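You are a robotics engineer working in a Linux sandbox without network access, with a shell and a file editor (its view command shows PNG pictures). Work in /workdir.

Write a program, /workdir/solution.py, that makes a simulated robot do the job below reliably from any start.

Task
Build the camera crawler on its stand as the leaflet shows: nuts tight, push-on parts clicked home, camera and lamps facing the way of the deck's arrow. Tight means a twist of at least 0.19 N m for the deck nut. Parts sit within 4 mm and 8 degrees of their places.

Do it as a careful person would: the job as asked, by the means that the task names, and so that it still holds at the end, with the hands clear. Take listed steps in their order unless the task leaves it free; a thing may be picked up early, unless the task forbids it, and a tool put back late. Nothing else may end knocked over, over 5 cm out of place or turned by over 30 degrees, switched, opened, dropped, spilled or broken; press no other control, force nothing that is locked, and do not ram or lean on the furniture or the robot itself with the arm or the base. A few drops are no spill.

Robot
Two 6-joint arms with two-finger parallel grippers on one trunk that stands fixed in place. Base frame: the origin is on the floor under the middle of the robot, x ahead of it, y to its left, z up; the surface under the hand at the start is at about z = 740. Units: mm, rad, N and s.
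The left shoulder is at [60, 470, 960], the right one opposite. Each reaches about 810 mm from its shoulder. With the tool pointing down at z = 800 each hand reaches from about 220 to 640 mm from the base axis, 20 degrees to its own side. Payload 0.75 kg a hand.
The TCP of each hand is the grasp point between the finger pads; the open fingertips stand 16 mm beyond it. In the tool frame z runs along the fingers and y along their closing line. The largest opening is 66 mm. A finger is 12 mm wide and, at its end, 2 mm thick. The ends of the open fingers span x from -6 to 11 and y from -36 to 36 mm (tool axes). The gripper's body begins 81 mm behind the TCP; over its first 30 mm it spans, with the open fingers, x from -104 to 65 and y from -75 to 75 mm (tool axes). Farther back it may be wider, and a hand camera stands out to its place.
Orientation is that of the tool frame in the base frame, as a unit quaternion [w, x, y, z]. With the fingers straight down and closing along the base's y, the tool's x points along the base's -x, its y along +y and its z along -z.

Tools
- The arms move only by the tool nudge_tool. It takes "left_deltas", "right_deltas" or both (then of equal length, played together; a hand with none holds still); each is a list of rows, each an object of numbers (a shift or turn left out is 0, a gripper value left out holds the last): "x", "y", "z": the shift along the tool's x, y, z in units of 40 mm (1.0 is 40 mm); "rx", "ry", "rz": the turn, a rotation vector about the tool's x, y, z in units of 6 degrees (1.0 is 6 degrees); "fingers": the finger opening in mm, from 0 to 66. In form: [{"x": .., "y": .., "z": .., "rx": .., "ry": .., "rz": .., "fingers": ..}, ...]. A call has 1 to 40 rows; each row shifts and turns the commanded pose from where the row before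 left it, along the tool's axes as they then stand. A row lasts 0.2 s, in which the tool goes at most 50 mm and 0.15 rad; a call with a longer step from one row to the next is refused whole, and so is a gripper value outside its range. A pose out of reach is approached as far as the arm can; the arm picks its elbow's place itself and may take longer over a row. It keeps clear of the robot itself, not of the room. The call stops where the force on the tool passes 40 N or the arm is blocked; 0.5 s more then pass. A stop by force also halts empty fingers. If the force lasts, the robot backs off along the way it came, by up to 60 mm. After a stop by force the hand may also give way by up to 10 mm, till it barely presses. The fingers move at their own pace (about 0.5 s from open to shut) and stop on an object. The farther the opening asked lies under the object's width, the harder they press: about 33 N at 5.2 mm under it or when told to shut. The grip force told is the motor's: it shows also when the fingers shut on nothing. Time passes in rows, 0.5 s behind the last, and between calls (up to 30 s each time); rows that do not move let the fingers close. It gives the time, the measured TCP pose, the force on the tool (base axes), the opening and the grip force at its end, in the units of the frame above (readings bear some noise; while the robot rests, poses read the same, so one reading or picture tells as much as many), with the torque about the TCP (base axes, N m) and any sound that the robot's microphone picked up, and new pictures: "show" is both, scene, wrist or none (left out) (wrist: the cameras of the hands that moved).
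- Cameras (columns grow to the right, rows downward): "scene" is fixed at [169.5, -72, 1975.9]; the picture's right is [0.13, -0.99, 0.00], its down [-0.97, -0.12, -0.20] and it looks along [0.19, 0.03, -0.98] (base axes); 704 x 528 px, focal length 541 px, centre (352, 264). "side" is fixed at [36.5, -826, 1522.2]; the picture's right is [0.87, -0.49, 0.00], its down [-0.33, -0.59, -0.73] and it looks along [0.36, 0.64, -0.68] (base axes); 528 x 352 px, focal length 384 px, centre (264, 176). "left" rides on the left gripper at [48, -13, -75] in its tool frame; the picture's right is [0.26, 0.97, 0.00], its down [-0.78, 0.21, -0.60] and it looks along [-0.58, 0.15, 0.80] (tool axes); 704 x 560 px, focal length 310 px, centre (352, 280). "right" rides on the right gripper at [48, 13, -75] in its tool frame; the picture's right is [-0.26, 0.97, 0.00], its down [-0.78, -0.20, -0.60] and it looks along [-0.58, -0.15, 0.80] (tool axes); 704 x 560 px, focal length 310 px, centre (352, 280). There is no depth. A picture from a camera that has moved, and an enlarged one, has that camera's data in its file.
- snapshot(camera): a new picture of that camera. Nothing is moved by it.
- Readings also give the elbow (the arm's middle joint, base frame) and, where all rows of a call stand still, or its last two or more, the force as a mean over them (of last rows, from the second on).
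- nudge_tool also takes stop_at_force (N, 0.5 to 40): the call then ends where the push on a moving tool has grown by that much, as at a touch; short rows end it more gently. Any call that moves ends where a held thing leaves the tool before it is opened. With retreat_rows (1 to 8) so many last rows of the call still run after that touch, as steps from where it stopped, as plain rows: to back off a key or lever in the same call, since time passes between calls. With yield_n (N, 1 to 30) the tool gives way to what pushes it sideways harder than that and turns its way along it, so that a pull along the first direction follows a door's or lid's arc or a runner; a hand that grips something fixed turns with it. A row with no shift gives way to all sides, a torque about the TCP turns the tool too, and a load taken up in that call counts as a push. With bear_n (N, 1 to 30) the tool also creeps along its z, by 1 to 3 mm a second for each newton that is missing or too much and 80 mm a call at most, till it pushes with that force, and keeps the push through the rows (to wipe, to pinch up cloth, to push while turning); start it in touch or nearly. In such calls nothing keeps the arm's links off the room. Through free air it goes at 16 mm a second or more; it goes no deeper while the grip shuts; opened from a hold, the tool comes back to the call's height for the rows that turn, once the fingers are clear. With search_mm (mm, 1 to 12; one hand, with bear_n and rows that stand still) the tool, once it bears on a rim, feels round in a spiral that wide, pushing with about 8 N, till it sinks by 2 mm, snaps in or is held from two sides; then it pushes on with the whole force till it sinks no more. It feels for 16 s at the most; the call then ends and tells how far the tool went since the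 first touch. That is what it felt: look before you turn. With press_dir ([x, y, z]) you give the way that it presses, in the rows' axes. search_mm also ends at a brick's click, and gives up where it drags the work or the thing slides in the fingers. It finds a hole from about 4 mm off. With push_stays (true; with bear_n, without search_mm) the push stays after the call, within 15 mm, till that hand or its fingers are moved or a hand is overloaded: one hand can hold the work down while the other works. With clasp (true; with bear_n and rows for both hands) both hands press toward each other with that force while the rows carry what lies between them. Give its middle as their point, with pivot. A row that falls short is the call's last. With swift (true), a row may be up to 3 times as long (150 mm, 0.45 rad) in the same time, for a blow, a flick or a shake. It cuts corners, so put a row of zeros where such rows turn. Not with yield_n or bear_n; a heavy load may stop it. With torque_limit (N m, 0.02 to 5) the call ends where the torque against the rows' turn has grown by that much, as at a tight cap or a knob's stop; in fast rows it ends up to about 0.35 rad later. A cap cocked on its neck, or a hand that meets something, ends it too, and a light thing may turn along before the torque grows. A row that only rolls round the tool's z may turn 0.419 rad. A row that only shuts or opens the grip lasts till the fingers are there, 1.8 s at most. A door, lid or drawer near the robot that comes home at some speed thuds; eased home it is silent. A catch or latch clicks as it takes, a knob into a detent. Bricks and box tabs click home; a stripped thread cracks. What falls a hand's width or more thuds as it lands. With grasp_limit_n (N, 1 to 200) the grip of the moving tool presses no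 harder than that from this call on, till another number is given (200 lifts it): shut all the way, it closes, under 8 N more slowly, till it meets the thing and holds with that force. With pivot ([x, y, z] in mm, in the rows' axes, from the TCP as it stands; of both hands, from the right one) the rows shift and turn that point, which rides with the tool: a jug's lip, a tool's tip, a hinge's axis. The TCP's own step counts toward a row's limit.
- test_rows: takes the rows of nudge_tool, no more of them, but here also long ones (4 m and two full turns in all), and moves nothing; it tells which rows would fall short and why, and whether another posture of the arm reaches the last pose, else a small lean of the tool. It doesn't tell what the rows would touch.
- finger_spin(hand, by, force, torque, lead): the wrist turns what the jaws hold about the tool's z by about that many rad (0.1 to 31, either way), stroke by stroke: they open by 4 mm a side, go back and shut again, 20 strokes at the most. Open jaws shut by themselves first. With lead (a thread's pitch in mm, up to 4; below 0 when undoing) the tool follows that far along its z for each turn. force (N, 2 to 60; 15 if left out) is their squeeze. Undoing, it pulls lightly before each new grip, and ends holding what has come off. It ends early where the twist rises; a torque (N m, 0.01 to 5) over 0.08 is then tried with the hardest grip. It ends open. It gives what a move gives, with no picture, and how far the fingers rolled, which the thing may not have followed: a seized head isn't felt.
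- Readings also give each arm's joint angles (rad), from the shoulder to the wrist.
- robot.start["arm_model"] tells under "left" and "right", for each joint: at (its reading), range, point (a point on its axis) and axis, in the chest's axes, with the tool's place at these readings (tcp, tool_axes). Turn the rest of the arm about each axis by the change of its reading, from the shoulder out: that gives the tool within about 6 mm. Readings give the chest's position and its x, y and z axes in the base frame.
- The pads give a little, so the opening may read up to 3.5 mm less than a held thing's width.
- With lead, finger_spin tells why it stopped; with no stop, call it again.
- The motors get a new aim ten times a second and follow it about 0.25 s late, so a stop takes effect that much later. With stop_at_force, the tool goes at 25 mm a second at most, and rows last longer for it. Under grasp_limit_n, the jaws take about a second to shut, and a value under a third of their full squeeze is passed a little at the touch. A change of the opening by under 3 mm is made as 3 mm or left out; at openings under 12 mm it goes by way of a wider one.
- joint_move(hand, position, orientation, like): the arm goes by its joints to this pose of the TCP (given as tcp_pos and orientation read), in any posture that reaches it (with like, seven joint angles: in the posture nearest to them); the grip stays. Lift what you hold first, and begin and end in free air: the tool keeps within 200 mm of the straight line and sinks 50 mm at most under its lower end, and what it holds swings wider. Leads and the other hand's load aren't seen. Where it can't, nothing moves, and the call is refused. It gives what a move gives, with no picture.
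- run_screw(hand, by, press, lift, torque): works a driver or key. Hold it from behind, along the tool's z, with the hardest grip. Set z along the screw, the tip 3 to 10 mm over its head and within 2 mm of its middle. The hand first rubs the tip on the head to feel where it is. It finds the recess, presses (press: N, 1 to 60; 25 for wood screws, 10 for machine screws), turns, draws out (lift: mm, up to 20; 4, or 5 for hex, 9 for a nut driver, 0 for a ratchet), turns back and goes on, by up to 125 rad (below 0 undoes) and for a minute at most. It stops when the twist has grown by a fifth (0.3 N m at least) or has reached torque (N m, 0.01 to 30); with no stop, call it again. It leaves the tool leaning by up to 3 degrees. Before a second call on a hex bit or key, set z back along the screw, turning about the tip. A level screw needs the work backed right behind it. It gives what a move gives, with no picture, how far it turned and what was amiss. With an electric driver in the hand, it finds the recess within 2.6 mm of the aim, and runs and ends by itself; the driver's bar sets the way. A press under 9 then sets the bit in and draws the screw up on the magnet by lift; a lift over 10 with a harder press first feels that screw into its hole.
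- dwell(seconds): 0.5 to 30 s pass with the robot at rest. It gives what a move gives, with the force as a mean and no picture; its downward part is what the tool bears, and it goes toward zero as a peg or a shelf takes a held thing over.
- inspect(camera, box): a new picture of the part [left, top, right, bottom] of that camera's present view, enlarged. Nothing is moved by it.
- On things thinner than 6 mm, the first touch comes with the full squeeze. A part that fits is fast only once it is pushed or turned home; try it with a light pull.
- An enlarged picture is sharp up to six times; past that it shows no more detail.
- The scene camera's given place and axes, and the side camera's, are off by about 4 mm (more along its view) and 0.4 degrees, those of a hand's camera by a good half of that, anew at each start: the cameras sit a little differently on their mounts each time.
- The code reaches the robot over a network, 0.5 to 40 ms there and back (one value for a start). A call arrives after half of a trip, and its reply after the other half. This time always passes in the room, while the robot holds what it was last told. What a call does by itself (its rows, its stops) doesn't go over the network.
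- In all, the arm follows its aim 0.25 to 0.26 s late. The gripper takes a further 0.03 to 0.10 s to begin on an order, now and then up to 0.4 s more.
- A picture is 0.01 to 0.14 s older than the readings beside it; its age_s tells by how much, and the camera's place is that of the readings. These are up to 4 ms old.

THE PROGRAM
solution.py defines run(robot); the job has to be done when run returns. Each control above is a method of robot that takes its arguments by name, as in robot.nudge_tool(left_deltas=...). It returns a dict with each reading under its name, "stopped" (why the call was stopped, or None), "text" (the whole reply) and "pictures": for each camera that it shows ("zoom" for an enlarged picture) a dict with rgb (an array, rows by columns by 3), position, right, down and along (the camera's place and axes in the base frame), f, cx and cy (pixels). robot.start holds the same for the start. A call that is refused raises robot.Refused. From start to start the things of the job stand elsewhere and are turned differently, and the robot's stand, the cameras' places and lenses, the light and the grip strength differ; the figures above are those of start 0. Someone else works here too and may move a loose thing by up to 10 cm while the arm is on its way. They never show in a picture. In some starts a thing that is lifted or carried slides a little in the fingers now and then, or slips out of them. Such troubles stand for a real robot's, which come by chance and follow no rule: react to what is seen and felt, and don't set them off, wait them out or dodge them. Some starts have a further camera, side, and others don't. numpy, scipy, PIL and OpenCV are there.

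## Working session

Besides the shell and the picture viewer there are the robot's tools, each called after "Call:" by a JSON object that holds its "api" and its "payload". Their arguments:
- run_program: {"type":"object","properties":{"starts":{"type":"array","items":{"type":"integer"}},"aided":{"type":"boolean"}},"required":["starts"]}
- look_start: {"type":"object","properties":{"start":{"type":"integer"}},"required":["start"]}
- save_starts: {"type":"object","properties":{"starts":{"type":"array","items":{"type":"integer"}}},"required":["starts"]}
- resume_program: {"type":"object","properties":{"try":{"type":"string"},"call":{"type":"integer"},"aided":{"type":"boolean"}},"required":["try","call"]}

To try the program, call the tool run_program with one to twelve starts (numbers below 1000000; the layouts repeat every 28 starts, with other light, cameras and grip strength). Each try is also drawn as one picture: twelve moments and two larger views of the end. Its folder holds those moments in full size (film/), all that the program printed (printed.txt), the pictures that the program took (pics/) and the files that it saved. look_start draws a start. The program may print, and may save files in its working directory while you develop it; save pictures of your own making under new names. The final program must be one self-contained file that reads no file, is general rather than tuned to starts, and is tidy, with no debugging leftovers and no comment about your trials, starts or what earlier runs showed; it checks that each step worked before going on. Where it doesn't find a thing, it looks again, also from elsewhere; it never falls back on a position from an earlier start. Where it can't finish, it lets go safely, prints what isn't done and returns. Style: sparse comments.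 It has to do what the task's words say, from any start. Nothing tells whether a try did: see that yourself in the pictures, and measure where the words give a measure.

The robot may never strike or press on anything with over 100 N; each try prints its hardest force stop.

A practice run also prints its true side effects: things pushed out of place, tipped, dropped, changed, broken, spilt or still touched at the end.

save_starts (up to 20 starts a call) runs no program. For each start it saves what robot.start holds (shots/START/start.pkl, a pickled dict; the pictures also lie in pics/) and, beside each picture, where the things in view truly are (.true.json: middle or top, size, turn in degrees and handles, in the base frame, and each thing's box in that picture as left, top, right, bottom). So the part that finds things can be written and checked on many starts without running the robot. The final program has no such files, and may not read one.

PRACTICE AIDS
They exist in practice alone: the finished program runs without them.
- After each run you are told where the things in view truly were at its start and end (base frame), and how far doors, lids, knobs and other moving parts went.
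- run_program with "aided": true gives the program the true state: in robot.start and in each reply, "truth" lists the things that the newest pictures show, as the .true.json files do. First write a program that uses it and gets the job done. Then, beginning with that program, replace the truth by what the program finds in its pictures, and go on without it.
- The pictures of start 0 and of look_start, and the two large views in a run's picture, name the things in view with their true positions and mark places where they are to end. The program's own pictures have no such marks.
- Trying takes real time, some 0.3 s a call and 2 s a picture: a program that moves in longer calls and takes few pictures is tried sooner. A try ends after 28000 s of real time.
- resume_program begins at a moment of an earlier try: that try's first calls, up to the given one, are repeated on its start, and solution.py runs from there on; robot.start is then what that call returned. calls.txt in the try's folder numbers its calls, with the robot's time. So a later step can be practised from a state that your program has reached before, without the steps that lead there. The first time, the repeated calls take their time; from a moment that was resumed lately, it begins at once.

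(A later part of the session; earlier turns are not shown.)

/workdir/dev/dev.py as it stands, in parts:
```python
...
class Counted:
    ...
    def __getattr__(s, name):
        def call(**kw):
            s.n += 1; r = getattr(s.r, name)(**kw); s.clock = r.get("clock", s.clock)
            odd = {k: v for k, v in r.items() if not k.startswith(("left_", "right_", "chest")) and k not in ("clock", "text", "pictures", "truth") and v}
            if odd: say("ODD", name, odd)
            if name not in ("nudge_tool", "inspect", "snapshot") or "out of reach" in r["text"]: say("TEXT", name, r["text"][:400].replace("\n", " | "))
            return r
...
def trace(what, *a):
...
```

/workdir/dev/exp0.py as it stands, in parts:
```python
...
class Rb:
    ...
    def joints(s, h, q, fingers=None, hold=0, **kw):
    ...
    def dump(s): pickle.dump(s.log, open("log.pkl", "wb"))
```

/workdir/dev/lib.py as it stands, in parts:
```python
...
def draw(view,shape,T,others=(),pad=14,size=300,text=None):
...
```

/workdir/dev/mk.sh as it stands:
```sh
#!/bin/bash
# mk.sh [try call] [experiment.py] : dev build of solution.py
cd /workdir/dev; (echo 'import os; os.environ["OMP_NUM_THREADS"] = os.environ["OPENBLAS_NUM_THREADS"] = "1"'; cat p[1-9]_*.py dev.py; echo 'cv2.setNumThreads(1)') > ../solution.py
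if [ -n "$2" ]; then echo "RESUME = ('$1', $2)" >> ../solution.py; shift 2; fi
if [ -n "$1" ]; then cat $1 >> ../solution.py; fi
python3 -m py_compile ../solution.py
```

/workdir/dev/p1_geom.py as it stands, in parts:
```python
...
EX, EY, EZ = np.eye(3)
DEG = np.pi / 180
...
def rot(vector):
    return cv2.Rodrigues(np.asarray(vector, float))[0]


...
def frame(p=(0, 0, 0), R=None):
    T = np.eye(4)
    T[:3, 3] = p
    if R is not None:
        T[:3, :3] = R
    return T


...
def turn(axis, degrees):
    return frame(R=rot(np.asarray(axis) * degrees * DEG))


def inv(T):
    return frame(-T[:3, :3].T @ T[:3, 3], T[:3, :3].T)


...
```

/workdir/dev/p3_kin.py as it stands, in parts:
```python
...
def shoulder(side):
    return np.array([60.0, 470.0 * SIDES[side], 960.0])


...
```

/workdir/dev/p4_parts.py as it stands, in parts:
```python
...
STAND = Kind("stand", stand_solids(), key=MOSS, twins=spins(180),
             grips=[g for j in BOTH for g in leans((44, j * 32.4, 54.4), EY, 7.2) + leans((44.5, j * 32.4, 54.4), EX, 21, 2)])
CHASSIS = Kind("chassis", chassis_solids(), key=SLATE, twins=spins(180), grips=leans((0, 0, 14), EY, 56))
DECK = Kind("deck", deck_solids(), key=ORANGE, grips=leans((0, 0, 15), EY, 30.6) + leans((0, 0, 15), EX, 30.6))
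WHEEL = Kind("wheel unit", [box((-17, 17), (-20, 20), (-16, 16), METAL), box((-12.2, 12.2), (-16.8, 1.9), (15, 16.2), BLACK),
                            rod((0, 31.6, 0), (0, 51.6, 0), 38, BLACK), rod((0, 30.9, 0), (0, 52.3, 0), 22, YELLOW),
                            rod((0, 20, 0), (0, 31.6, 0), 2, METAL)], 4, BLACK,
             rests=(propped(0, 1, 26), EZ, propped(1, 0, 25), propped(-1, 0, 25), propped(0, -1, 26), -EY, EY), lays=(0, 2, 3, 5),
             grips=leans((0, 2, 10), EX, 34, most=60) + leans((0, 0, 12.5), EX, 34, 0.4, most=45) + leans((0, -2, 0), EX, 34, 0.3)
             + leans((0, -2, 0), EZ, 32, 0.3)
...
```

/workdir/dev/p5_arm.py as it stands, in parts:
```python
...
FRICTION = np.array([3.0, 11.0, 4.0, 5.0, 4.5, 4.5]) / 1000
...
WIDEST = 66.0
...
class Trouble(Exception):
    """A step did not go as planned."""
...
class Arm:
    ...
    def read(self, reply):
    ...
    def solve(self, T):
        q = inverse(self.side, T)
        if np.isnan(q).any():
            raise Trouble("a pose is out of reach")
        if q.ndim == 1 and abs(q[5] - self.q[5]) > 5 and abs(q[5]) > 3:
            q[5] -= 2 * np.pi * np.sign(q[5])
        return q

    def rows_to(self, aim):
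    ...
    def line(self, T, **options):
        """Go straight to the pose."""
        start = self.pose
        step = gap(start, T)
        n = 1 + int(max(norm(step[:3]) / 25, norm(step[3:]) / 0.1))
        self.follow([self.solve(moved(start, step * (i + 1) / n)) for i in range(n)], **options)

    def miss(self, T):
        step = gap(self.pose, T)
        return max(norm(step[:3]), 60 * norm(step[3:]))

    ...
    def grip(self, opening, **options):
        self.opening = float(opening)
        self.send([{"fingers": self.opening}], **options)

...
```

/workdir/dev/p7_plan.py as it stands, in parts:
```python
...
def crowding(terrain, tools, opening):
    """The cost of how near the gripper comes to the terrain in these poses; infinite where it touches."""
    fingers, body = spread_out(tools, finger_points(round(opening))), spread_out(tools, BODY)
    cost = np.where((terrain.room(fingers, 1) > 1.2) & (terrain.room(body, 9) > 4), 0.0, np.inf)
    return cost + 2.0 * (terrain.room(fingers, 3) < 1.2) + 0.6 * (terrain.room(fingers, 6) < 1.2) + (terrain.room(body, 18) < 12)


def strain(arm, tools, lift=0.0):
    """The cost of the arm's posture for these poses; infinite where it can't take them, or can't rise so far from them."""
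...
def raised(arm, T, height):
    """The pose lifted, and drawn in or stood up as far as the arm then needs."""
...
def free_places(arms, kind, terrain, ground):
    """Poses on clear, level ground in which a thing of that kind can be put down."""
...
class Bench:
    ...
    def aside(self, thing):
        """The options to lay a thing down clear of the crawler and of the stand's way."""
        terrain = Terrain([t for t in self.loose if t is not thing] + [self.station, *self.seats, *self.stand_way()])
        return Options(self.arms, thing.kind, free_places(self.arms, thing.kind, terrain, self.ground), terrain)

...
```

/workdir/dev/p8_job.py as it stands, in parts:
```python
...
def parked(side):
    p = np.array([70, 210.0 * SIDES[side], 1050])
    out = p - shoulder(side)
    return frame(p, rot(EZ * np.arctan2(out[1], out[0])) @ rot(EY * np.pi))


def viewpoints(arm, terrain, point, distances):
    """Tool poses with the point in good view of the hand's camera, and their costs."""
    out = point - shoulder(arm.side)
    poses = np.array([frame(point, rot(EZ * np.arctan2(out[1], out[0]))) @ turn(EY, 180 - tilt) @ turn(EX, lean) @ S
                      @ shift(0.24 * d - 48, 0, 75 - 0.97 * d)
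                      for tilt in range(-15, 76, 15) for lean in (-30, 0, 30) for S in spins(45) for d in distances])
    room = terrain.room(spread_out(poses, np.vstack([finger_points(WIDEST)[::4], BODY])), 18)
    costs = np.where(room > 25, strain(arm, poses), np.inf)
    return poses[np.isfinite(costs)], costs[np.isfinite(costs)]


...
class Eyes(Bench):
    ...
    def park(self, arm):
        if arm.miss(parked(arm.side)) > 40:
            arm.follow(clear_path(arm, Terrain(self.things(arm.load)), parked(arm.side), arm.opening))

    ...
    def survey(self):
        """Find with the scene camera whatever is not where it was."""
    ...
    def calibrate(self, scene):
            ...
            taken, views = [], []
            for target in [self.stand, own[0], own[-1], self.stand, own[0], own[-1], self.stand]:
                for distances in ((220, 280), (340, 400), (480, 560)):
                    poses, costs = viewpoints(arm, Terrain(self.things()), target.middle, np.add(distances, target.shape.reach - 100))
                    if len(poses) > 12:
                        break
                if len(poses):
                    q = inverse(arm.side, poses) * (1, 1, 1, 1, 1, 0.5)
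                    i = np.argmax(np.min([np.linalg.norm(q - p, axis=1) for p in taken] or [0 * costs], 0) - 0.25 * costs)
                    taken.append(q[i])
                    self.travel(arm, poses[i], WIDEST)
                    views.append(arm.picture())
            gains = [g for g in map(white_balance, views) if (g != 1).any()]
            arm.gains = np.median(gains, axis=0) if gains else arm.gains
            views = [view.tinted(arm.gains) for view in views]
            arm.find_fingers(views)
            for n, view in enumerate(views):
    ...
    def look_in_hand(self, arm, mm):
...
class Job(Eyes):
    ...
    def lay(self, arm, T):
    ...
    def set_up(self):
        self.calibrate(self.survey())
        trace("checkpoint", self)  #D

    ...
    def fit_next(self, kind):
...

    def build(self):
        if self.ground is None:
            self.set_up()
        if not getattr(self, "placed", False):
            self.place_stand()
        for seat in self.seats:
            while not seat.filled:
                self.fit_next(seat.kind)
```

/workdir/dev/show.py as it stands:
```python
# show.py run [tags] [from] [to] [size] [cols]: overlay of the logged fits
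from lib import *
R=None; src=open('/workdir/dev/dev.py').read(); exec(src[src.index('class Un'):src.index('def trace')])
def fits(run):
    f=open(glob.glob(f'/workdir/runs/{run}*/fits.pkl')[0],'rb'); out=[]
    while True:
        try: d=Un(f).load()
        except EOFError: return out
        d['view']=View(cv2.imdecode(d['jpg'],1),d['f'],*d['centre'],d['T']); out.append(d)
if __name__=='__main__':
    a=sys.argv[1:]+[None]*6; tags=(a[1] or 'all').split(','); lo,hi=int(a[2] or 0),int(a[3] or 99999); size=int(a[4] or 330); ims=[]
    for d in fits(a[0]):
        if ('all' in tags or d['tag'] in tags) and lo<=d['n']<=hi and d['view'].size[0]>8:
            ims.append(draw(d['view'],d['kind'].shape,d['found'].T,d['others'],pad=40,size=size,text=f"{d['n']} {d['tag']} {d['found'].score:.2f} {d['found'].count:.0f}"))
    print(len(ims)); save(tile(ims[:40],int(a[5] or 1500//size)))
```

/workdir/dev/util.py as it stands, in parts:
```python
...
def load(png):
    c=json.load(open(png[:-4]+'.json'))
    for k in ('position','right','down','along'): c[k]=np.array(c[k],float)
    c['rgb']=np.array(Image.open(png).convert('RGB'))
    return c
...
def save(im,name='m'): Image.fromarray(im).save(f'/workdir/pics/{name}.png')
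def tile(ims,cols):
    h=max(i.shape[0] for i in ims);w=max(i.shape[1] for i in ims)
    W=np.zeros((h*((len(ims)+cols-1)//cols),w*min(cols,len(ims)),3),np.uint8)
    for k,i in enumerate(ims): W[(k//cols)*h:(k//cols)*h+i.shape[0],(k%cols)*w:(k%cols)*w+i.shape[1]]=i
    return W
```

```bash
cd /workdir; cat runs/017*/log.txt | cut -c1-260
```

```text
[1] ODD nudge_tool {"left joints allow a turn about the tool's z of": [2.967, -2.967]}
[2] ODD nudge_tool {"right joints allow a turn about the tool's z of": [2.967, -2.967]}
[9] survey [('leaf', [764.0, 50.0, 871.0]), ('part', [451.0, -251.0, 756.0]), ('boar', [445.0, 369.0, 749.0]), ('stan', [520.0, 40.0, 768.0]), ('deck', [505.0, 253.0, 769.0]), ('chas', [516.0, 466.0, 781.0]), ('batt', [361.0, 342.0, 762.0]), ('rece', [357.0, 1
[9] fit calib parts rack 0.85 513 [-0.   0.2  1.4 -0.5 -0.1  0. ] at [ 450.6 -250.4  741.4] 
[9] fit calib board 0.68 281 [ 0.7 -1.7  6.6 -1.3  0.5  0.3] at [446.1 367.1 746.6] 
[9] fit calib stand 0.42 416 [ 0.  -0.2  7.1 -0.1  0.3 -0. ] at [520.2  39.4 747.1] 
[9] fit calib deck 0.60 619 [-0.  -0.1  0.3 -0.1  0.   0. ] at [504.8 253.  758.6] 
[9] fit calib chassis 0.83 813 [-0.1 -1.5  4.2 -0.3  0.4  0.1] at [516.5 464.  755.1] 
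[10] ODD nudge_tool {"left joints allow a turn about the tool's z of": [2.967, -2.967]}
[12] ODD nudge_tool {"left joints allow a turn about the tool's z of": [0.524, -3.316]}
[14] ODD nudge_tool {"left joints allow a turn about the tool's z of": [5.934, -0.175]}
[16] ODD nudge_tool {"left joints allow a turn about the tool's z of": [2.618, -3.316]}
[17] ODD nudge_tool {"left joints allow a turn about the tool's z of": [0.524, -5.585]}
[19] ODD nudge_tool {"left joints allow a turn about the tool's z of": [2.094, -4.014]}
[21] ODD nudge_tool {"left joints allow a turn about the tool's z of": [5.585, -0.524]}
[23] ODD nudge_tool {"left joints allow a turn about the tool's z of": [0.698, -5.236]}
[24] fingers left 0.86 [ 0.31  0.75  0.97 -0.   -0.   -0.  ]
[24] fit calib stand 0.36 451 [-4.3  8.9 -1.5  0.3  0.8  2.5] at [515.9  48.5 738.5] 
[24] fit calib deck 0.43 476 [-1.9 -2.3  6.6 -2.   1.4  0.3] at [502.9 250.8 764.9] 
[24] fit calib chassis 0.63 674 [-4.5 -2.4 -1.  -2.2  2.   0.5] at [512.1 463.1 749.9] 
[24] fit calib board 0.42 19 [-1.2 11.2 -3.5  2.5  3.6  1.4] at [444.2 380.1 736.5] 
[24] fit calib stand 0.54 454 [-3.7  0.2  2.5 -1.7  2.   1.3] at [516.5  39.8 742.5] 
[24] fit calib deck 0.51 505 [-6.4  0.3 -1.4 -0.8  2.   0.9] at [498.4 253.3 756.9] 
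[24] calibrate [1.45 2.28 1.08 1.15 0.57 0.5  0.26 0.21 1.44 0.38] [[  -1.76    2.99   -7.34   -6.14   -5.7    40.42]
 [ -16.41  -96.78  -15.52    1.67   -2.19    0.92]
 [   0.      0.      0.      0.      0.     -0.  ]
 [  -0.     -0.     -0.      0.     -0.     -0.  ]
 [3038.7  -956.81 4276.7     1.31   -0.29    2.82]]
[24] fit calib stand 0.40 375 [ 1.5 -1.3  1.2 -0.5 -0.4 -0.3] at [518.7  41.3 741.2] 
[24] fit calib deck 0.45 600 [-0.1 -0.1  0.7 -0.3 -0.2  0.2] at [502.7 254.5 757.3] 
[24] fit calib board 0.82 104 [-0.7  1.8 -0.7  0.  -0.6  0.1] at [443.3 371.9 739.3] 
[24] fit calib stand 0.00 0 [0. 0. 0. 0. 0. 0.] at [517.2  42.6 740. ] 
[24] fit calib deck 0.40 210 [ 1.4  0.9  0.3 -0.8  0.1  0.2] at [504.3 255.6 756.9] 
[24] fit calib chassis 0.81 788 [0.6 1.2 0.5 0.1 0.1 0.3] at [515.5 468.5 749.8] 
[24] fit calib board 0.57 52 [ 5.7  1.6 -3.3 -0.4 -0.6 -1.8] at [449.7 371.8 736.7] 
[24] fit calib stand 0.44 124 [-4.1  0.8  3.7 -0.8  0.1 -0.5] at [513.1  43.5 743.7] 
[24] fit calib deck 0.46 516 [ 0.9 -0.2  1.8 -0.6 -0.5  0. ] at [503.8 254.5 758.4] 
[24] fit calib chassis 0.66 473 [ 0.7 -0.5  0.2 -0.3  0.   0.1] at [515.7 466.8 749.5] 
[24] fit calib parts rack 0.65 56 [-0.4 -0.8 -0.  -0.   0.2  0.2] at [ 446.7 -248.2  740. ] 
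[24] fit calib stand 0.50 406 [-1.  -0.5 -0.4 -0.2  0.3 -0.3] at [516.2  42.2 739.6] 
[24] calibrate [1.4  2.26 1.15 1.2  0.6  0.66 1.07 0.65 1.12 1.48 0.97 0.88 2.13 1.06 0.4  1.6  1.14 0.57 0.97] [[   -1.5      3.06    -5.32    -8.96    -7.03    44.18]
 [   33.75    76.25  -362.33     0.4     -0.51     0.97]
 [   -0.       0.       0.       0.      -0.      -0.  ]
 [   -0.       0.      -0.       0.       0.       0.  ]
 [ 3352.55 -1078.32  4149.14     1.85     0.11     3.07]]
[25] ODD nudge_tool {"left joints allow a turn about the tool's z of": [3.142, -2.967]}
[26] ODD nudge_tool {"right joints allow a turn about the tool's z of": [2.967, -2.967]}
[28] ODD nudge_tool {"right joints allow a turn about the tool's z of": [5.411, -0.524]}
[30] ODD nudge_tool {"right joints allow a turn about the tool's z of": [0.524, -5.411]}
[32] ODD nudge_tool {"right joints allow a turn about the tool's z of": [5.061, -0.873]}
[33] ODD nudge_tool {"right joints allow a turn about the tool's z of": [5.76, -0.175]}
[35] ODD nudge_tool {"right joints allow a turn about the tool's z of": [0.698, -5.236]}
[36] ODD nudge_tool {"right joints allow a turn about the tool's z of": [0.175, -5.934]}
[38] ODD nudge_tool {"right joints allow a turn about the tool's z of": [4.712, -1.222]}
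[39] ODD nudge_tool {"right joints allow a turn about the tool's z of": [5.76, -0.175]}
[41] ODD nudge_tool {"right joints allow a turn about the tool's z of": [0.175, -2.793]}
[42] ODD nudge_tool {"right joints allow a turn about the tool's z of": [0.175, -2.443]}
[43] fingers right 0.86 [-2.42 -3.45  2.89 -0.   -0.    0.  ]
[43] fit calib board 0.25 66 [ 8.2 -7.  -7.1  0.6  3.9 -1.1] at [450.9 364.5 732.9] 
[43] fit calib stand 0.47 418 [ 0.7  3.1 -0.1 -0.6 -1.5  0.8] at [517.3  45.9 739.8] 
[43] fit calib deck 0.51 190 [-4.6  3.  -2.3 -0.1 -1.4  1.4] at [497.9 258.9 754.7] 
[43] fit calib chassis 0.00 0 [0. 0. 0. 0. 0. 0.] at [514.7 468.  749.5] 
[43] fit calib parts rack 0.63 170 [-0.3  0.7 -8.7 -1.4 -0.9  0.7] at [ 446.  -245.9  731.3] 
[43] fit calib parts rack 0.66 184 [ 3.4  5.9  6.   0.5 -1.   1.5] at [ 449.7 -240.6  746. ] 
[43] calibrate [1.75 2.2  1.04 1.33 0.57 0.69 1.16 0.68 1.09 1.4  0.86 0.83 1.94 1.15 0.42 1.84 1.08 0.54 0.91 1.   0.56 4.17 1.77] [[   1.47    3.41   -5.36   -8.9    -6.94   43.68]
 [   9.5    74.33 -241.44    0.06    0.01    0.96]
 [ -11.9     3.33   -6.89   27.29    8.5    -2.61]
 [ 114.16   32.31  -86.74   -1.2     1.38   -0.08]
 [4263.29 -835.94 4453.7     1.46    0.57    1.16]]
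[43] fit calib parts rack 0.74 108 [ 0.1  0.8  0.9  0.2  0.  -0.2] at [ 447.7 -243.3  740.9] 
[43] fit calib stand 0.45 327 [ 1.   1.   1.7  0.3 -0.5 -0.2] at [518.8  45.3 741.6] 
[43] fit calib parts rack 0.67 184 [ 0.5  0.  -1.3  0.   0.   0. ] at [ 448.2 -244.1  738.6] 
[43] fit calib parts rack 0.68 189 [-0.6 -1.9 -0.4  0.1 -0.4  0.2] at [ 447.  -246.   739.5] 
[43] fit calib stand 0.45 454 [-1.1  1.6 -1.3  0.2  0.1  0.1] at [516.7  45.9 738.6] 
[43] fit calib deck 0.38 670 [-0.9 -2.7  0.4  1.2 -0.6  0.1] at [501.9 254.6 757.5] 
[43] fit calib stand 0.44 349 [ 0.6  0.3  1.3  0.3 -0.4 -0.3] at [518.4  44.6 741.2] 
[43] calibrate [1.55 2.22 1.08 1.36 0.53 0.78 1.3  0.73 1.15 1.28 0.8  0.86 1.8  1.23 0.45 2.01 1.07 0.62 0.9  0.91 0.64 5.45 1.8  0.61 1.03 1.03 1.31 0.96 2.11 1.09] [[    0.3      3.61    -5.33    -8.89    -6.87    43.17]
 [   -4.73    62.68  -190.18     0.1      0.05     0.96]
 [  -11.72     2.4     -2.96    28.06     5.73    -1.06]
 [   11.2    -37.82  -352.48     0.36    -1.74    -0.03]
 [ 3771.06 -1088.63  4425.       1.78     0.64     2.34]]
[43] fit calib stand 0.36 451 [-0.1 -0.3  0.  -0.1  0.2  0.1] at [517.   43.6 739.8] 
[43] fit calib deck 0.46 475 [ 0.4 -0.6 -1.   0.1 -0.  -0.1] at [502.9 256.3 756.1] 
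[43] fit calib chassis 0.64 674 [ 0.2 -0.1 -0.5  0.1 -0.2 -0.1] at [514.6 468.9 749.2] 
[43] fit calib board 0.83 13 [-0.9 -8.  -5.   0.3 -2.5 -1.1] at [441.5 364.4 735. ] 
[43] fit calib stand 0.55 453 [ 0.2 -1.2 -0.5 -0.6  0.   0.2] at [517.3  42.7 739.4] 
[43] fit calib deck 0.51 507 [ 0.4 -0.9 -0.4  0.   0.1 -0.1] at [502.9 256.  756.7] 
[43] fit calib stand 0.40 373 [ 1.   0.  -0.1 -0.  -0.3  0. ] at [518.2  43.9 739.8] 
[43] fit calib deck 0.44 601 [-0.5  0.1  0.2 -0.   0.   0.2] at [502.  257.  757.3] 
[43] fit calib board 0.83 103 [-0.2 -0.1 -0.8 -0.  -0.5  0.1] at [442.2 372.3 739.2] 
[43] fit calib stand 0.00 0 [0. 0. 0. 0. 0. 0.] at [517.2  43.9 739.8] 
[43] fit calib deck 0.40 208 [ 0.5 -1.2 -0.4 -0.9  0.3 -0. ] at [503.  255.7 756.7] 
[43] fit calib chassis 0.81 785 [ 0.2 -0.2 -0.1 -0.   0.   0. ] at [514.6 468.8 749.6] 
[43] fit calib board 0.54 54 [ 4.5  0.6 -3.1 -1.2 -0.5 -0.9] at [447.  373.  736.9] 
[43] fit calib stand 0.43 121 [-5.2  2.4  1.8 -0.4  0.3 -0.3] at [511.9  46.3 741.6] 
[43] fit calib deck 0.46 515 [ 0.3  0.1  0.5 -0.2 -0.2 -0. ] at [502.7 257.  757.7] 
[43] fit calib chassis 0.66 470 [-0.1  0.3  0.4  0.   0.1  0. ] at [514.3 469.3 750.1] 
[43] fit calib parts rack 0.60 62 [ 0.7 -1.1  0.  -0.   0.1  0.2] at [ 447.3 -245.9  739.7] 
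[43] fit calib stand 0.50 406 [-0.2 -0.  -0.4 -0.2  0.2 -0. ] at [517.   43.9 739.4] 
[43] fit calib board 0.60 42 [ 0.8  3.4 -2.4  1.5  2.6 -2.4] at [443.2 375.7 737.6] 
[43] fit calib stand 0.47 418 [ 0.4  0.3 -0.6  0.3 -0.2 -0.3] at [517.6  44.2 739.2] 
[43] fit calib deck 0.51 187 [ 0.3  0.4  0.5  0.6 -0.   0.2] at [502.7 257.3 757.6] 
[43] fit calib chassis 0.00 0 [0. 0. 0. 0. 0. 0.] at [514.4 469.  749.7] 
[43] fit calib parts rack 0.67 164 [ 1.  -0.1 -1.6  0.5 -0.2 -0. ] at [ 447.5 -245.   738.1] 
[43] fit calib parts rack 0.74 182 [-1.  -0.1  0.7  1.   0.3  0.2] at [ 445.6 -244.9  740.4] 
[43] fit calib parts rack 0.74 109 [-0.4  0.6  0.4  0.1  0.2 -0.2] at [ 446.2 -244.2  740.1] 
[43] fit calib stand 0.45 327 [ 0.4  0.4  0.3  0.2 -0.4 -0.1] at [517.6  44.3 740.1] 
[43] fit calib parts rack 0.66 183 [ 0.6  1.3 -1.1  0.2  0.1 -0.1] at [ 447.2 -243.6  738.6] 
[43] fit calib parts rack 0.69 191 [ 0.1 -0.6  0.2  0.2 -0.3  0.1] at [ 446.6 -245.5  739.9] 
[43] fit calib stand 0.45 455 [-0.4  2.4 -0.9  0.3  0.2  0.1] at [516.7  46.3 738.9] 
[43] fit calib deck 0.38 670 [-0.1 -1.7  0.8  1.1 -0.4  0.1] at [502.4 255.2 757.9] 
[43] fit calib stand 0.44 349 [ 0.1 -0.3  0.   0.2 -0.3 -0.2] at [517.2  43.6 739.9] 
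[43] calibrate [1.45 2.22 1.11 1.32 0.54 0.72 1.29 0.86 1.04 1.18 0.76 0.89 1.63 1.27 0.42 2.04 1.07 0.75 0.47 0.93 1.11 0.62 1.18 1.75 0.64 1.01 1.17 1.19 0.89 1.94 1.08] [[    0.07     3.92    -5.43    -8.81    -6.79    42.32]
 [  -12.      29.08  -144.13     0.04     0.16     0.95]
 [  -11.75     3.71    -4.13    28.14     6.13    -1.45]
 [ -125.86    -5.35  -297.6     -0.19     0.19    -0.04]
 [ 3607.17 -1110.64  4387.28     1.79     0.64     2.06]]
[43] CHECKPOINT 0 clock 148 real 79 cpu 38
```

```bash
cd /workdir/dev; sed -i 's/k.startswith(("left_", "right_", "chest"))/k.startswith(("left", "right", "chest"))/' dev.py; cat > s2.py <<'E'
from show import *
ds=[d for d in fits('017') if d['tag']=='calib' and d['view'].size[0]>8][-30:]
ds=[d for d in ds if d['kind'] in (STAND,DECK)]
save(tile([draw(d['view'],d['kind'].shape,d['found'].T,d['others'],pad=15,size=480,text=f"{d['found'].score:.2f}") for d in ds[:9]],3))
E
python3 s2.py
```

```text
(no output)
```

View /workdir/pics/m.png

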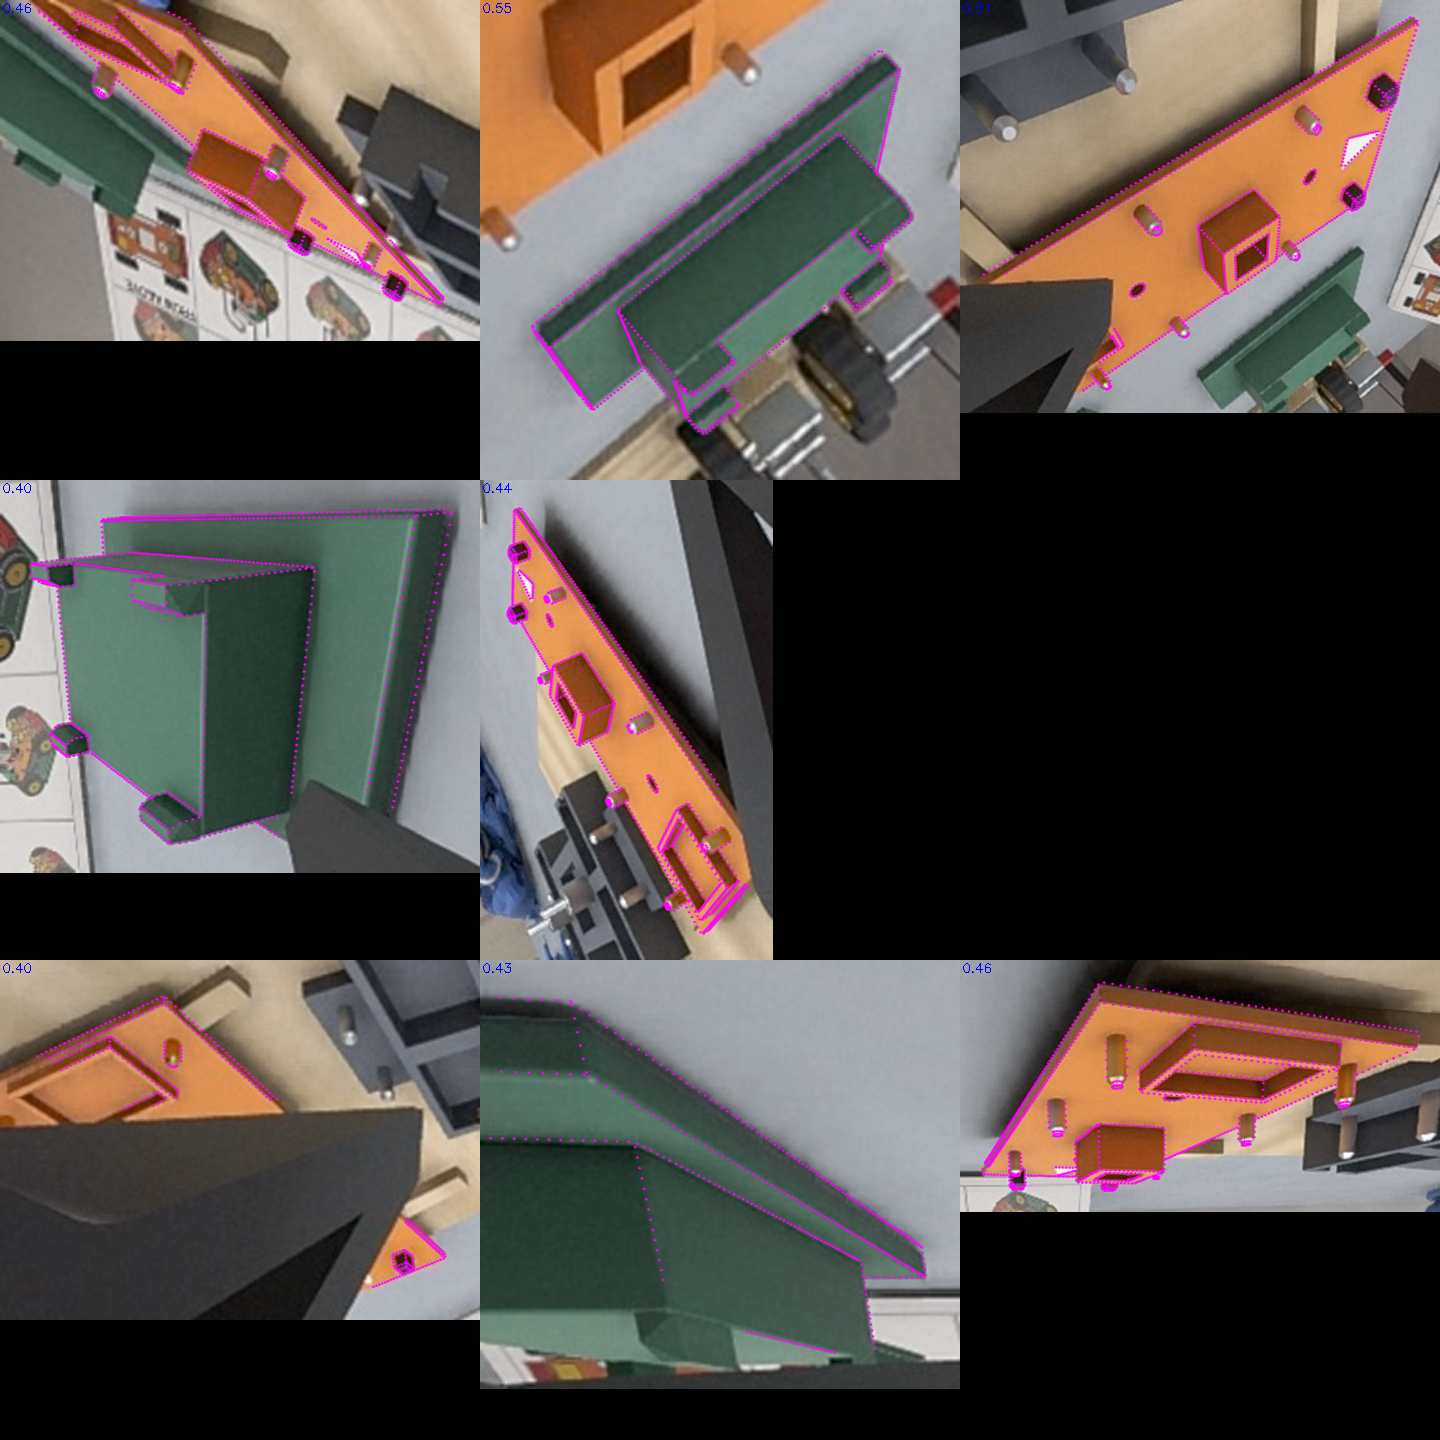

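```bash
cd /workdir/dev; python3 - <<'E'
s=open('p8_job.py').read()
s=s.replace("for lean in (-30, 0, 30)","for lean in (-20, 0, 20)").replace("- 0.25 * costs)","- 0.5 * costs)")
a=s.index("    def build(self):")
s=s[:a]+'''    def recover(self):
        """Put down what is held, get the hands clear and look over the table."""
        for arm in self.arms:
            if arm.load and arm.width > arm.load.kind.widths[arm.grip_index] - 5:
                arm.line(raised(arm, arm.pose, 30))
                self.look_in_hand(arm, 6)
                self.lay(arm, self.place_for(arm))
            elif arm.miss(parked(arm.side)) > 40:
                arm.load = None
                arm.grip(min(arm.width + 10, WIDEST))
                arm.line(raised(arm, arm.pose, 40))
        self.survey()

    def place_for(self, arm):
        """Where the held thing can be laid down as it is held."""
        thing, options = arm.load, self.aside(arm.load)
        parts = (np.array(free_places(self.arms, thing.kind, options.terrain, self.ground))[:, None] @ thing.kind.twins).reshape(-1, 4, 4)
        tools = parts @ inv(arm.hold)
        costs = strain(arm, tools, 30)
        for i in np.argsort(costs)[:np.isfinite(costs).sum()]:
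            if crowding(options.terrain, tools[i], arm.width + 8) < 2:
                return parts[i]
        raise Trouble(f"there is no place for the {thing.kind.name}")

    def persist(self, action, tries=3):
        for _ in range(tries):
            try:
                return action()
            except Trouble as trouble:
                trace("trouble", trouble)  #D
                self.recover()
        raise Trouble("gave up")

    def build(self):
        if self.ground is None:
            self.set_up()
        if not getattr(self, "placed", False):
            self.persist(self.place_stand)
        for seat in self.seats:
            while not seat.filled:
                self.persist(lambda: self.fit_next(seat.kind))
'''
open('p8_job.py','w').write(s)
E
cat > x.py <<'E'
def EXPERIMENT(job):
    job.persist(job.place_stand, 2)
    for k in (CHASSIS, WHEEL, WHEEL): job.fit_next(k)
E
./mk.sh 017_start12 43 x.py
```

```text
(no output)
```

Call:
{"api": "resume_program", "payload": {"try": "017_start12", "call": 43}}

```text
start 12: the program ran to its end; ended at 314 s after 128 calls; force stops 0; side effects: none; picture: runs/018_start12/film.png
truly, at the start (base frame, mm): work stand middle [515.0, 44.0, 768.0], turned 174.0 degrees; crawler chassis middle [512.0, 469.0, 779.0], turned -111.0 degrees; drive wheel unit middle [479.0, -151.0, 787.0], turned -90.0 degrees; drive wheel unit middle [479.0, -239.0, 787.0], turned -90.0 degrees; drive wheel unit middle [569.0, -151.0, 787.0], turned -90.0 degrees; drive wheel unit middle [569.0, -239.0, 787.0], turned -90.0 degrees; battery pack middle [356.0, 345.0, 762.0], turned -98.0 degrees; crawler bumper middle [325.0, 56.0, 750.0], turned 95.0 degrees; crawler bumper middle [660.0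, -437.0, 750.0], turned 85.0 degrees; crawler deck middle [500.0, 257.0, 769.0], turned -13.0 degrees; roll bar middle [467.0, -313.0, 799.0], turned 0.0 degrees; roll bar middle [467.0, -359.0, 799.0], turned 0.0 degrees; radio receiver middle [352.0, 168.0, 752.0], turned -91.0 degrees; mast camera middle [360.0, -429.0, 759.0], turned -162.0 degrees; deck nut middle [313.0, 5.0, 752.0], turned 124.0 degrees; deck nut middle [388.0, -311.0, 761.0], turned 70.0 degrees
truly, at the end (base frame, mm): work stand middle [457.0, 37.0, 768.0], turned -165.0 degrees; crawler chassis middle [512.0, 469.0, 779.0], turned -111.0 degrees; drive wheel unit middle [479.0, -151.0, 787.0], turned -90.0 degrees; drive wheel unit middle [479.0, -239.0, 787.0], turned -90.0 degrees; drive wheel unit middle [569.0, -151.0, 787.0], turned -90.0 degrees; drive wheel unit middle [569.0, -239.0, 787.0], turned -90.0 degrees; battery pack middle [380.0, 390.0, 762.0], turned -101.0 degrees; crawler bumper middle [488.0, 649.0, 750.0], turned 120.0 degrees; crawler bumper middle [660.0, -437.0, 750.0], turned 85.0 degrees; crawler deck middle [500.0, 257.0, 769.0], turned -13.0 degrees; roll bar middle [467.0, -313.0, 799.0], turned 0.0 degrees; roll bar middle [467.0, -359.0, 799.0], turned 0.0 degrees; radio receiver middle [352.0, 168.0, 752.0], turned -91.0 degrees; mast camera middle [360.0, -429.0, 759.0], turned -162.0 degrees; deck nut middle [333.0, -156.0, 761.0], turned 112.0 degrees; deck nut middle [388.0, -311.0, 761.0], turned 70.0 degrees
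Traceback (most recent call last):
  File "solution.py", line 2132, in run
    (EXPERIMENT or Job.build)(JOB)
    ~~~~~~~~~~~~~~~~~~~~~~~~~^^^^^
  File "solution.py", line 2139, in EXPERIMENT
    job.persist(job.place_stand, 2)
    ~~~~~~~~~~~^^^^^^^^^^^^^^^^^^^^
  File "solution.py", line 2068, in persist
    raise Trouble("gave up")
<run_path>.Trouble: gave up

calls 171 real 129 cpu 36 filled 0
```

```bash
cd /workdir; cat runs/018*/log.txt | cut -c1-200 | head -150
```

```text
[43] station [340.   0.] 180.00 56.25 [387.31 291.56]
[46] fit look bumper 0.68 179 [-0.2  0.2 -0.5  0.4  0.2  0.1] at [326.3  56.4 739.6] [0.6 0. ]
[55] pinch 20.00 22 [-0.1 -2.3 -1.  -0.1 -0.  -0.2]
[58] fit held bumper 0.62 132 [ 0.3  0.7  0.9 -1.1  0.3 -0.1] at [323.9  60.  790.6] [1.6 0. ]
[60] fit held bumper 0.64 132 [ 0.1  0.   0.  -0.1  0.3 -0. ] at [489.8 644.4 764.1] [2.6 0. ]
[63]   lower 5 [-1.3  0.6  0.9  0.5  0.3 -0.2] [-7.1 -3.   2.9]
[64]   lower 2 [ 0.6 -1.3  0.3 -0.3 -0.2  0.2] [-4.9 -2.7  2.2]
[65]   lower -1 [-1.6  1.8 -0.6  0.3  0.3 -0.4] [-5.9 -2.8  1.9]
[66]   lower -4 [-0.7  1.3  1.  -0.2  0.2  0.1] [-5.8 -0.2  4.5]
[67]   lower -7 [ 0.2  1.6  3.6 -0.1 -0.1  0.4] [-1.   1.6 10.5]
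[71] CHECKPOINT 0 clock 195 real 61 cpu 16
[74] fit look lamp 0.63 100 [-0.3  0.7 -0.3  0.2  0.   0.6] at [492.9 -51.9 751.7] [0. 0.]
[76] fit look lamp 0.73 79 [-0.1 -0.9 -0.1 -0.1 -0.1 -0.1] at [492.9 -52.8 751.6] [0. 0.]
[78] fit look lamp 0.60 96 [0.3 0.9 0.2 0.  0.1 0.2] at [493.1 -51.9 751.8] [ 0. -1.]
[87] pinch 26.80 29 [-2.5  1.3 -2.   0.3  0.6  0.1]
[90] fit held lamp 0.56 79 [-1.2  0.3 -2.4  0.1 -0.2  0.2] at [491.4 -55.2 802.7] [ 0. -1.]
[92] fit held lamp 0.68 79 [-0.1 -0.   0.2 -0.1  0.1 -0.1] at [ 517.2 -427.3  788.2] [ 0. -1.]
[95]   lower 5 [ 0.7  2.9  1.5  0.6 -0.  -0.2] [-5.8  0.2  1.4]
[96]   lower 2 [ 1.7  0.2  0.3 -0.2 -0.4  0.4] [1.6 0.4 1.5]
[97]   lower -1 [ 1.5  1.   1.4  0.1 -0.4 -0.2] [0.5 0.9 2.4]
[98]   lower -4 [ 0.7  0.7  3.6  0.1 -0.2 -0.2] [-5.6  1.5  9. ]
[102] CHECKPOINT 0 clock 239 real 80 cpu 19
[104] fit look deck nut 0.84 74 [ 6.5  5.3 -3.9  9.7 -8.8  0.6] at [319.6  10.2 736.2] 
[106] fit look deck nut 0.85 83 [-4.9 -5.7  3.7 -9.8  8.8  0.1] at [314.7   4.6 739.9] 
[108] fit look deck nut 0.86 78 [ 0.1  0.2  0.1 -0.1 -0.   0. ] at [314.8   4.8 739.9] 
[117] pinch 22.20 24.60 [-1.8  0.9 -3.   0.3  0.3  0.3]
[120] fit held deck nut 0.68 62 [-1.1 -0.2 -3.7 -0.1 -0.2  2.2] at [313.6   1.3 793.3] 
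[122] fit held deck nut 0.74 62 [ 0.  -0.   0.1  0.   0.   0.2] at [ 335.6 -149.8  788.6] 
[125]   lower 5 [ 1.   0.2  0.8  0.4 -0.1 -0. ] [-2.4 -3.5  2.3]
[126]   lower 2 [ 0.4 -1.  -0.2  0.   0.1 -0.5] [-3.3 -4.9  2.1]
[127]   lower -1 [-0.1 -1.3  1.3 -0.2  0.2  0.2] [-6.  -6.2  5.6]
[128]   lower -4 [ 0.7 -0.5  3.7 -0.  -0.2 -0.1] [-3.5 -5.3 13.7]
[132] CHECKPOINT 0 clock 269 real 96 cpu 21
[135] fit look stand 0.34 365 [-0.1 -0.2  0.4  0.   0.2 -0. ] at [516.9  43.6 740.2] 
[144] pinch 7.20 7.20 [-1.1 -0.8 -1.4  0.1  0.4 -0. ]
[145]   drag [12.8  6.2 -0.5 -0.4 -1.5  0.8] [ 20.3 -14.1   0.9]
[146]   drag [15.9 14.7 -0.2  0.2 -0.4  2.9] [20.8 -9.4  1.1]
[147]   drag [14.2 15.7  0.4  0.8  0.1  2. ] [19.8 -4.1  0.2]
[148]   drag [ 1.4  5.5 -0.1  0.9  0.   0.2] [16.  -4.7 -0.5]
[149] ODD nudge_tool {'stopped': 'stopped in row 1 (left hand): the held thing left the tool; the commanded pose is now the measured one', 'stopped in row 1 (left hand)': 'the held thing left the tool
[149] trouble the left arm was stopped: stopped in row 1 (left hand): the held thing left the tool; the commanded pose is now the measured one
[159] fit stays deck 0.60 619 [-0.5  0.4 -1.5 -0.3  0.2  0.1] at [501.8 257.2 755.6] 
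[159] fit stays chassis 0.83 812 [-0.3 -0.2  0.8 -0.2 -0.3 -0. ] at [514.  468.7 750.5] 
[159] fit stays battery 0.04 109 [-2.6  1.7  0.7  0.2 -0.4  0.6] at [355.6 347.1 762.9] [0.6 0. ]
[159] fit stays receiver 0.75 71 [ 0.1 -0.   0.6 -1.1 -0.7 -0.1] at [354.2 168.4 752.6] [0.6 0.  0.  0. ]
[159] fit stays bumper 0.78 176 [ 0.7 -1.6 -3.3 -1.9 -0.2 -1.4] at [ 661.9 -439.3  736.7] [ 0.6 -0.5]
[159] fit stays bumper 0.73 175 [-0.6  3.3 -3.8  1.   1.4  0.6] at [489.4 651.3 736.2] [3.6 0. ]
[159] fit stays wheel unit 0.46 285 [-1.5 -0.6 -3.2 -0.2 -0.4 -0.5] at [ 496.7 -151.5  783.3] [ 0.6 -0.2  0.   0. ]
[159] fit stays wheel unit 0.46 286 [-1.1 -0.8 -2.8  2.3 -0.5 -0.5] at [ 496.8 -239.2  783.8] [ 0.6 -0.3  0.   0. ]
[159] fit stays wheel unit 0.48 303 [ 0.1 -0.5 -3.3  0.3  0.4 -0.1] at [ 586.4 -151.5  783.3] [ 0.6 -0.2  0.   0. ]
[159] fit stays wheel unit 0.46 303 [ 0.2 -0.7 -3.3  0.3  0.4  0.1] at [ 586.3 -239.9  783.3] [ 0.6 -0.3  0.   0. ]
[159] fit stays lamp 0.63 111 [ 2.1  0.6 -2.  -1.8  1.3  0.2] at [ 518.7 -428.1  750. ] [ 0. -1.]
[159] fit stays lamp 0.50 116 [-0.  -0.2 -0.5  0.1  1.6 -0.1] at [ 313.8 -323.4  760.1] [0. 0.]
[159] fit stays mast camera 0.74 188 [-0.2 -0.5 -1.8  0.3  0.1 -0. ] at [ 378.5 -465.2  752.9] 
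[159] fit stays roll bar 0.62 165 [-0.1 -0.4  0.3 -0.6  0.1  0.1] at [ 468.6 -359.7  748.9] 
[159] fit stays roll bar 0.67 160 [-0.1 -0.3  0.3 -0.5  0.1  0. ] at [ 468.6 -313.6  748.9] 
[159] fit stays antenna 0.72 38 [-0.5 -0.6 -0.  -0.8  0.7  0. ] at [ 384.5 -137.3  748.6] 
[159] fit stays antenna 0.70 39 [-0.5 -0.8  0.  -1.   0.6  0. ] at [ 384.5 -187.4  748.6] 
[159] fit stays deck nut 0.74 83 [ 0.5 -0.7 -0.9 -0.3  0.2  0. ] at [ 334.5 -156.7  748.1] 
[159] fit stays deck nut 0.79 87 [-0.1 -0.2 -0.9 -0.2 -0.2 -0. ] at [ 389.6 -311.7  747.8] 
[159] survey [('leaf', [761.0, 53.0, 867.0]), ('part', [447.0, -245.0, 755.0]), ('boar', [442.0, 372.0, 749.0]), ('stan', [517.0, 44.0, 768.0]), ('deck', [502.0, 257.0, 768.0]), ('chas', [514.0, 469.0
[161] fit look stand 0.02 359 [ 5.3  1.  -0.2  0.  -0.3  6.3] at [522.3  44.6 740. ] 
[161] trouble the stand is not where it was
[171] fit stays deck 0.60 619 [-0.5  0.4 -1.4 -0.3  0.2  0.1] at [501.8 257.2 755.6] 
[171] fit stays chassis 0.83 812 [-0.3 -0.2  0.8 -0.1 -0.3 -0. ] at [514.  468.7 750.5] 
[171] fit stays receiver 0.75 71 [ 0.1 -0.   0.6 -1.2 -0.7 -0. ] at [354.2 168.4 752.6] [0.6 0.  0.  0. ]
[171] fit stays bumper 0.78 176 [ 0.7 -1.6 -3.3 -1.9 -0.1 -1.4] at [ 661.9 -439.3  736.8] [ 0.6 -0.5]
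[171] fit stays bumper 0.73 175 [-0.6  3.4 -3.9  1.   1.4  0.5] at [489.4 651.4 736.2] [3.6 0. ]
[171] fit stays wheel unit 0.47 288 [-1.3 -0.7 -3.3 -0.3 -0.9 -0.4] at [ 496.9 -151.6  783.3] [ 0.6 -0.2  0.   0. ]
[171] fit stays wheel unit 0.45 288 [-1.1 -0.9 -2.8  1.9 -0.5 -0.6] at [ 496.8 -239.3  783.8] [ 0.6 -0.3  0.   0. ]
[171] fit stays wheel unit 0.47 304 [ 0.1 -0.5 -3.3  0.1  0.4 -0.1] at [ 586.4 -151.5  783.3] [ 0.6 -0.2  0.   0. ]
[171] fit stays wheel unit 0.46 304 [ 0.2 -0.7 -3.2  0.2  0.3  0.1] at [ 586.3 -239.9  783.4] [ 0.6 -0.3  0.   0. ]
[171] fit stays lamp 0.63 111 [ 2.1  0.6 -2.  -1.8  1.2  0.1] at [ 518.7 -428.1  750. ] [ 0. -1.]
[171] fit stays lamp 0.51 115 [-0.  -0.2 -0.5  0.   1.5  0. ] at [ 313.8 -323.4  760. ] [0. 0.]
[171] fit stays mast camera 0.74 188 [-0.2 -0.5 -1.5  0.2 -0.  -0. ] at [ 378.5 -465.2  753.2] 
[171] fit stays roll bar 0.62 165 [-0.1 -0.4  0.3 -0.6  0.1  0.1] at [ 468.6 -359.7  748.9] 
[171] fit stays roll bar 0.67 160 [-0.1 -0.3  0.3 -0.5  0.1  0. ] at [ 468.6 -313.6  748.9] 
[171] fit stays antenna 0.72 38 [-0.5 -0.7 -0.  -0.8  0.7  0. ] at [ 384.5 -137.3  748.5] 
[171] fit stays antenna 0.68 39 [-0.5 -0.8  0.  -1.1  0.6  0. ] at [ 384.5 -187.4  748.6] 
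[171] fit stays deck nut 0.74 83 [ 0.4 -0.7 -0.9 -0.3  0.2  0. ] at [ 334.4 -156.7  748.1] 
[171] fit stays deck nut 0.80 87 [-0.  -0.3 -0.9 -0.3 -0.2 -0. ] at [ 389.6 -311.7  747.8] 
[171] fit stays battery 0.84 109 [ 0.3 -0.9  2.8  1.   0.2 -0.4] at [381.9 389.2 765. ] [0.6 0. ]
[171] survey [('leaf', [761.0, 53.0, 867.0]), ('part', [447.0, -245.0, 755.0]), ('boar', [442.0, 372.0, 749.0]), ('stan', [517.0, 44.0, 768.0]), ('deck', [502.0, 257.0, 768.0]), ('chas', [514.0, 469.0
[171] Traceback (most recent call last):
  File "solution.py", line 2132, in run
    (EXPERIMENT or Job.build)(JOB)
    ~~~~~~~~~~~~~~~~~~~~~~~~~^^^^^
  File "solution.py", line 2139, in EXPERIMENT
    job.persist(job.place_stand, 2)
    ~~~~~~~~~~~^^^^^^^^^^^^^^^^^^^^
  File "solution.py", line 2068, in persist
    raise Trouble("gave up")
<run_path>.Trouble: gave up
```

```bash
cd /workdir/dev; cat > x.py <<'E'
def EXPERIMENT(job):
    rng = np.random.default_rng(1); out = []
    job.park(job.arms[0]); job.park(job.arms[1])
    for arm, p, tilt in ((job.arms[1], (400, -60, 900), 0), (job.arms[0], (420, 0, 930), 35)):
        o = np.array(p) - shoulder(arm.side)
        T = frame(p, rot(EZ * np.arctan2(o[1], o[0])) @ rot(EY * (np.pi - tilt * DEG))) @ turn(EZ, 40)
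        q0 = arm.solve(T)
        def send(aims):
            rows = [r for a in aims for r in arm.rows_to(a)]
            arm.send(rows); out.append((arm.side, len(rows), np.array(aims), arm.joints.copy(), arm.reply["clock"], arm.reply[arm.side + "_joint angles"], arm.force))
        send([q0])
        for _ in range(4): send([q0])
        send([q0] * 20); send([q0] * 40)
        for k in range(14):
            a = q0 + rng.choice([-1, 1], 6) * rng.uniform(0.2, 3, 6) * FRICTION * (1 + 3 * (k % 5 == 0))
            send([a]); send([a])
            if k % 3 == 0: send([a] * 15)
        for k in range(8):
            a = q0 + rng.normal(0, 1, 6) * FRICTION
            send([a + (-1) ** i * FRICTION * s for i, s in enumerate(np.linspace(2.0, 0.8, 8))] + [a]); send([a] * 10)
        job.park(arm)
    pickle.dump(out, open("id.pkl", "wb"))
E
./mk.sh x.py
```

```text
(no output)
```

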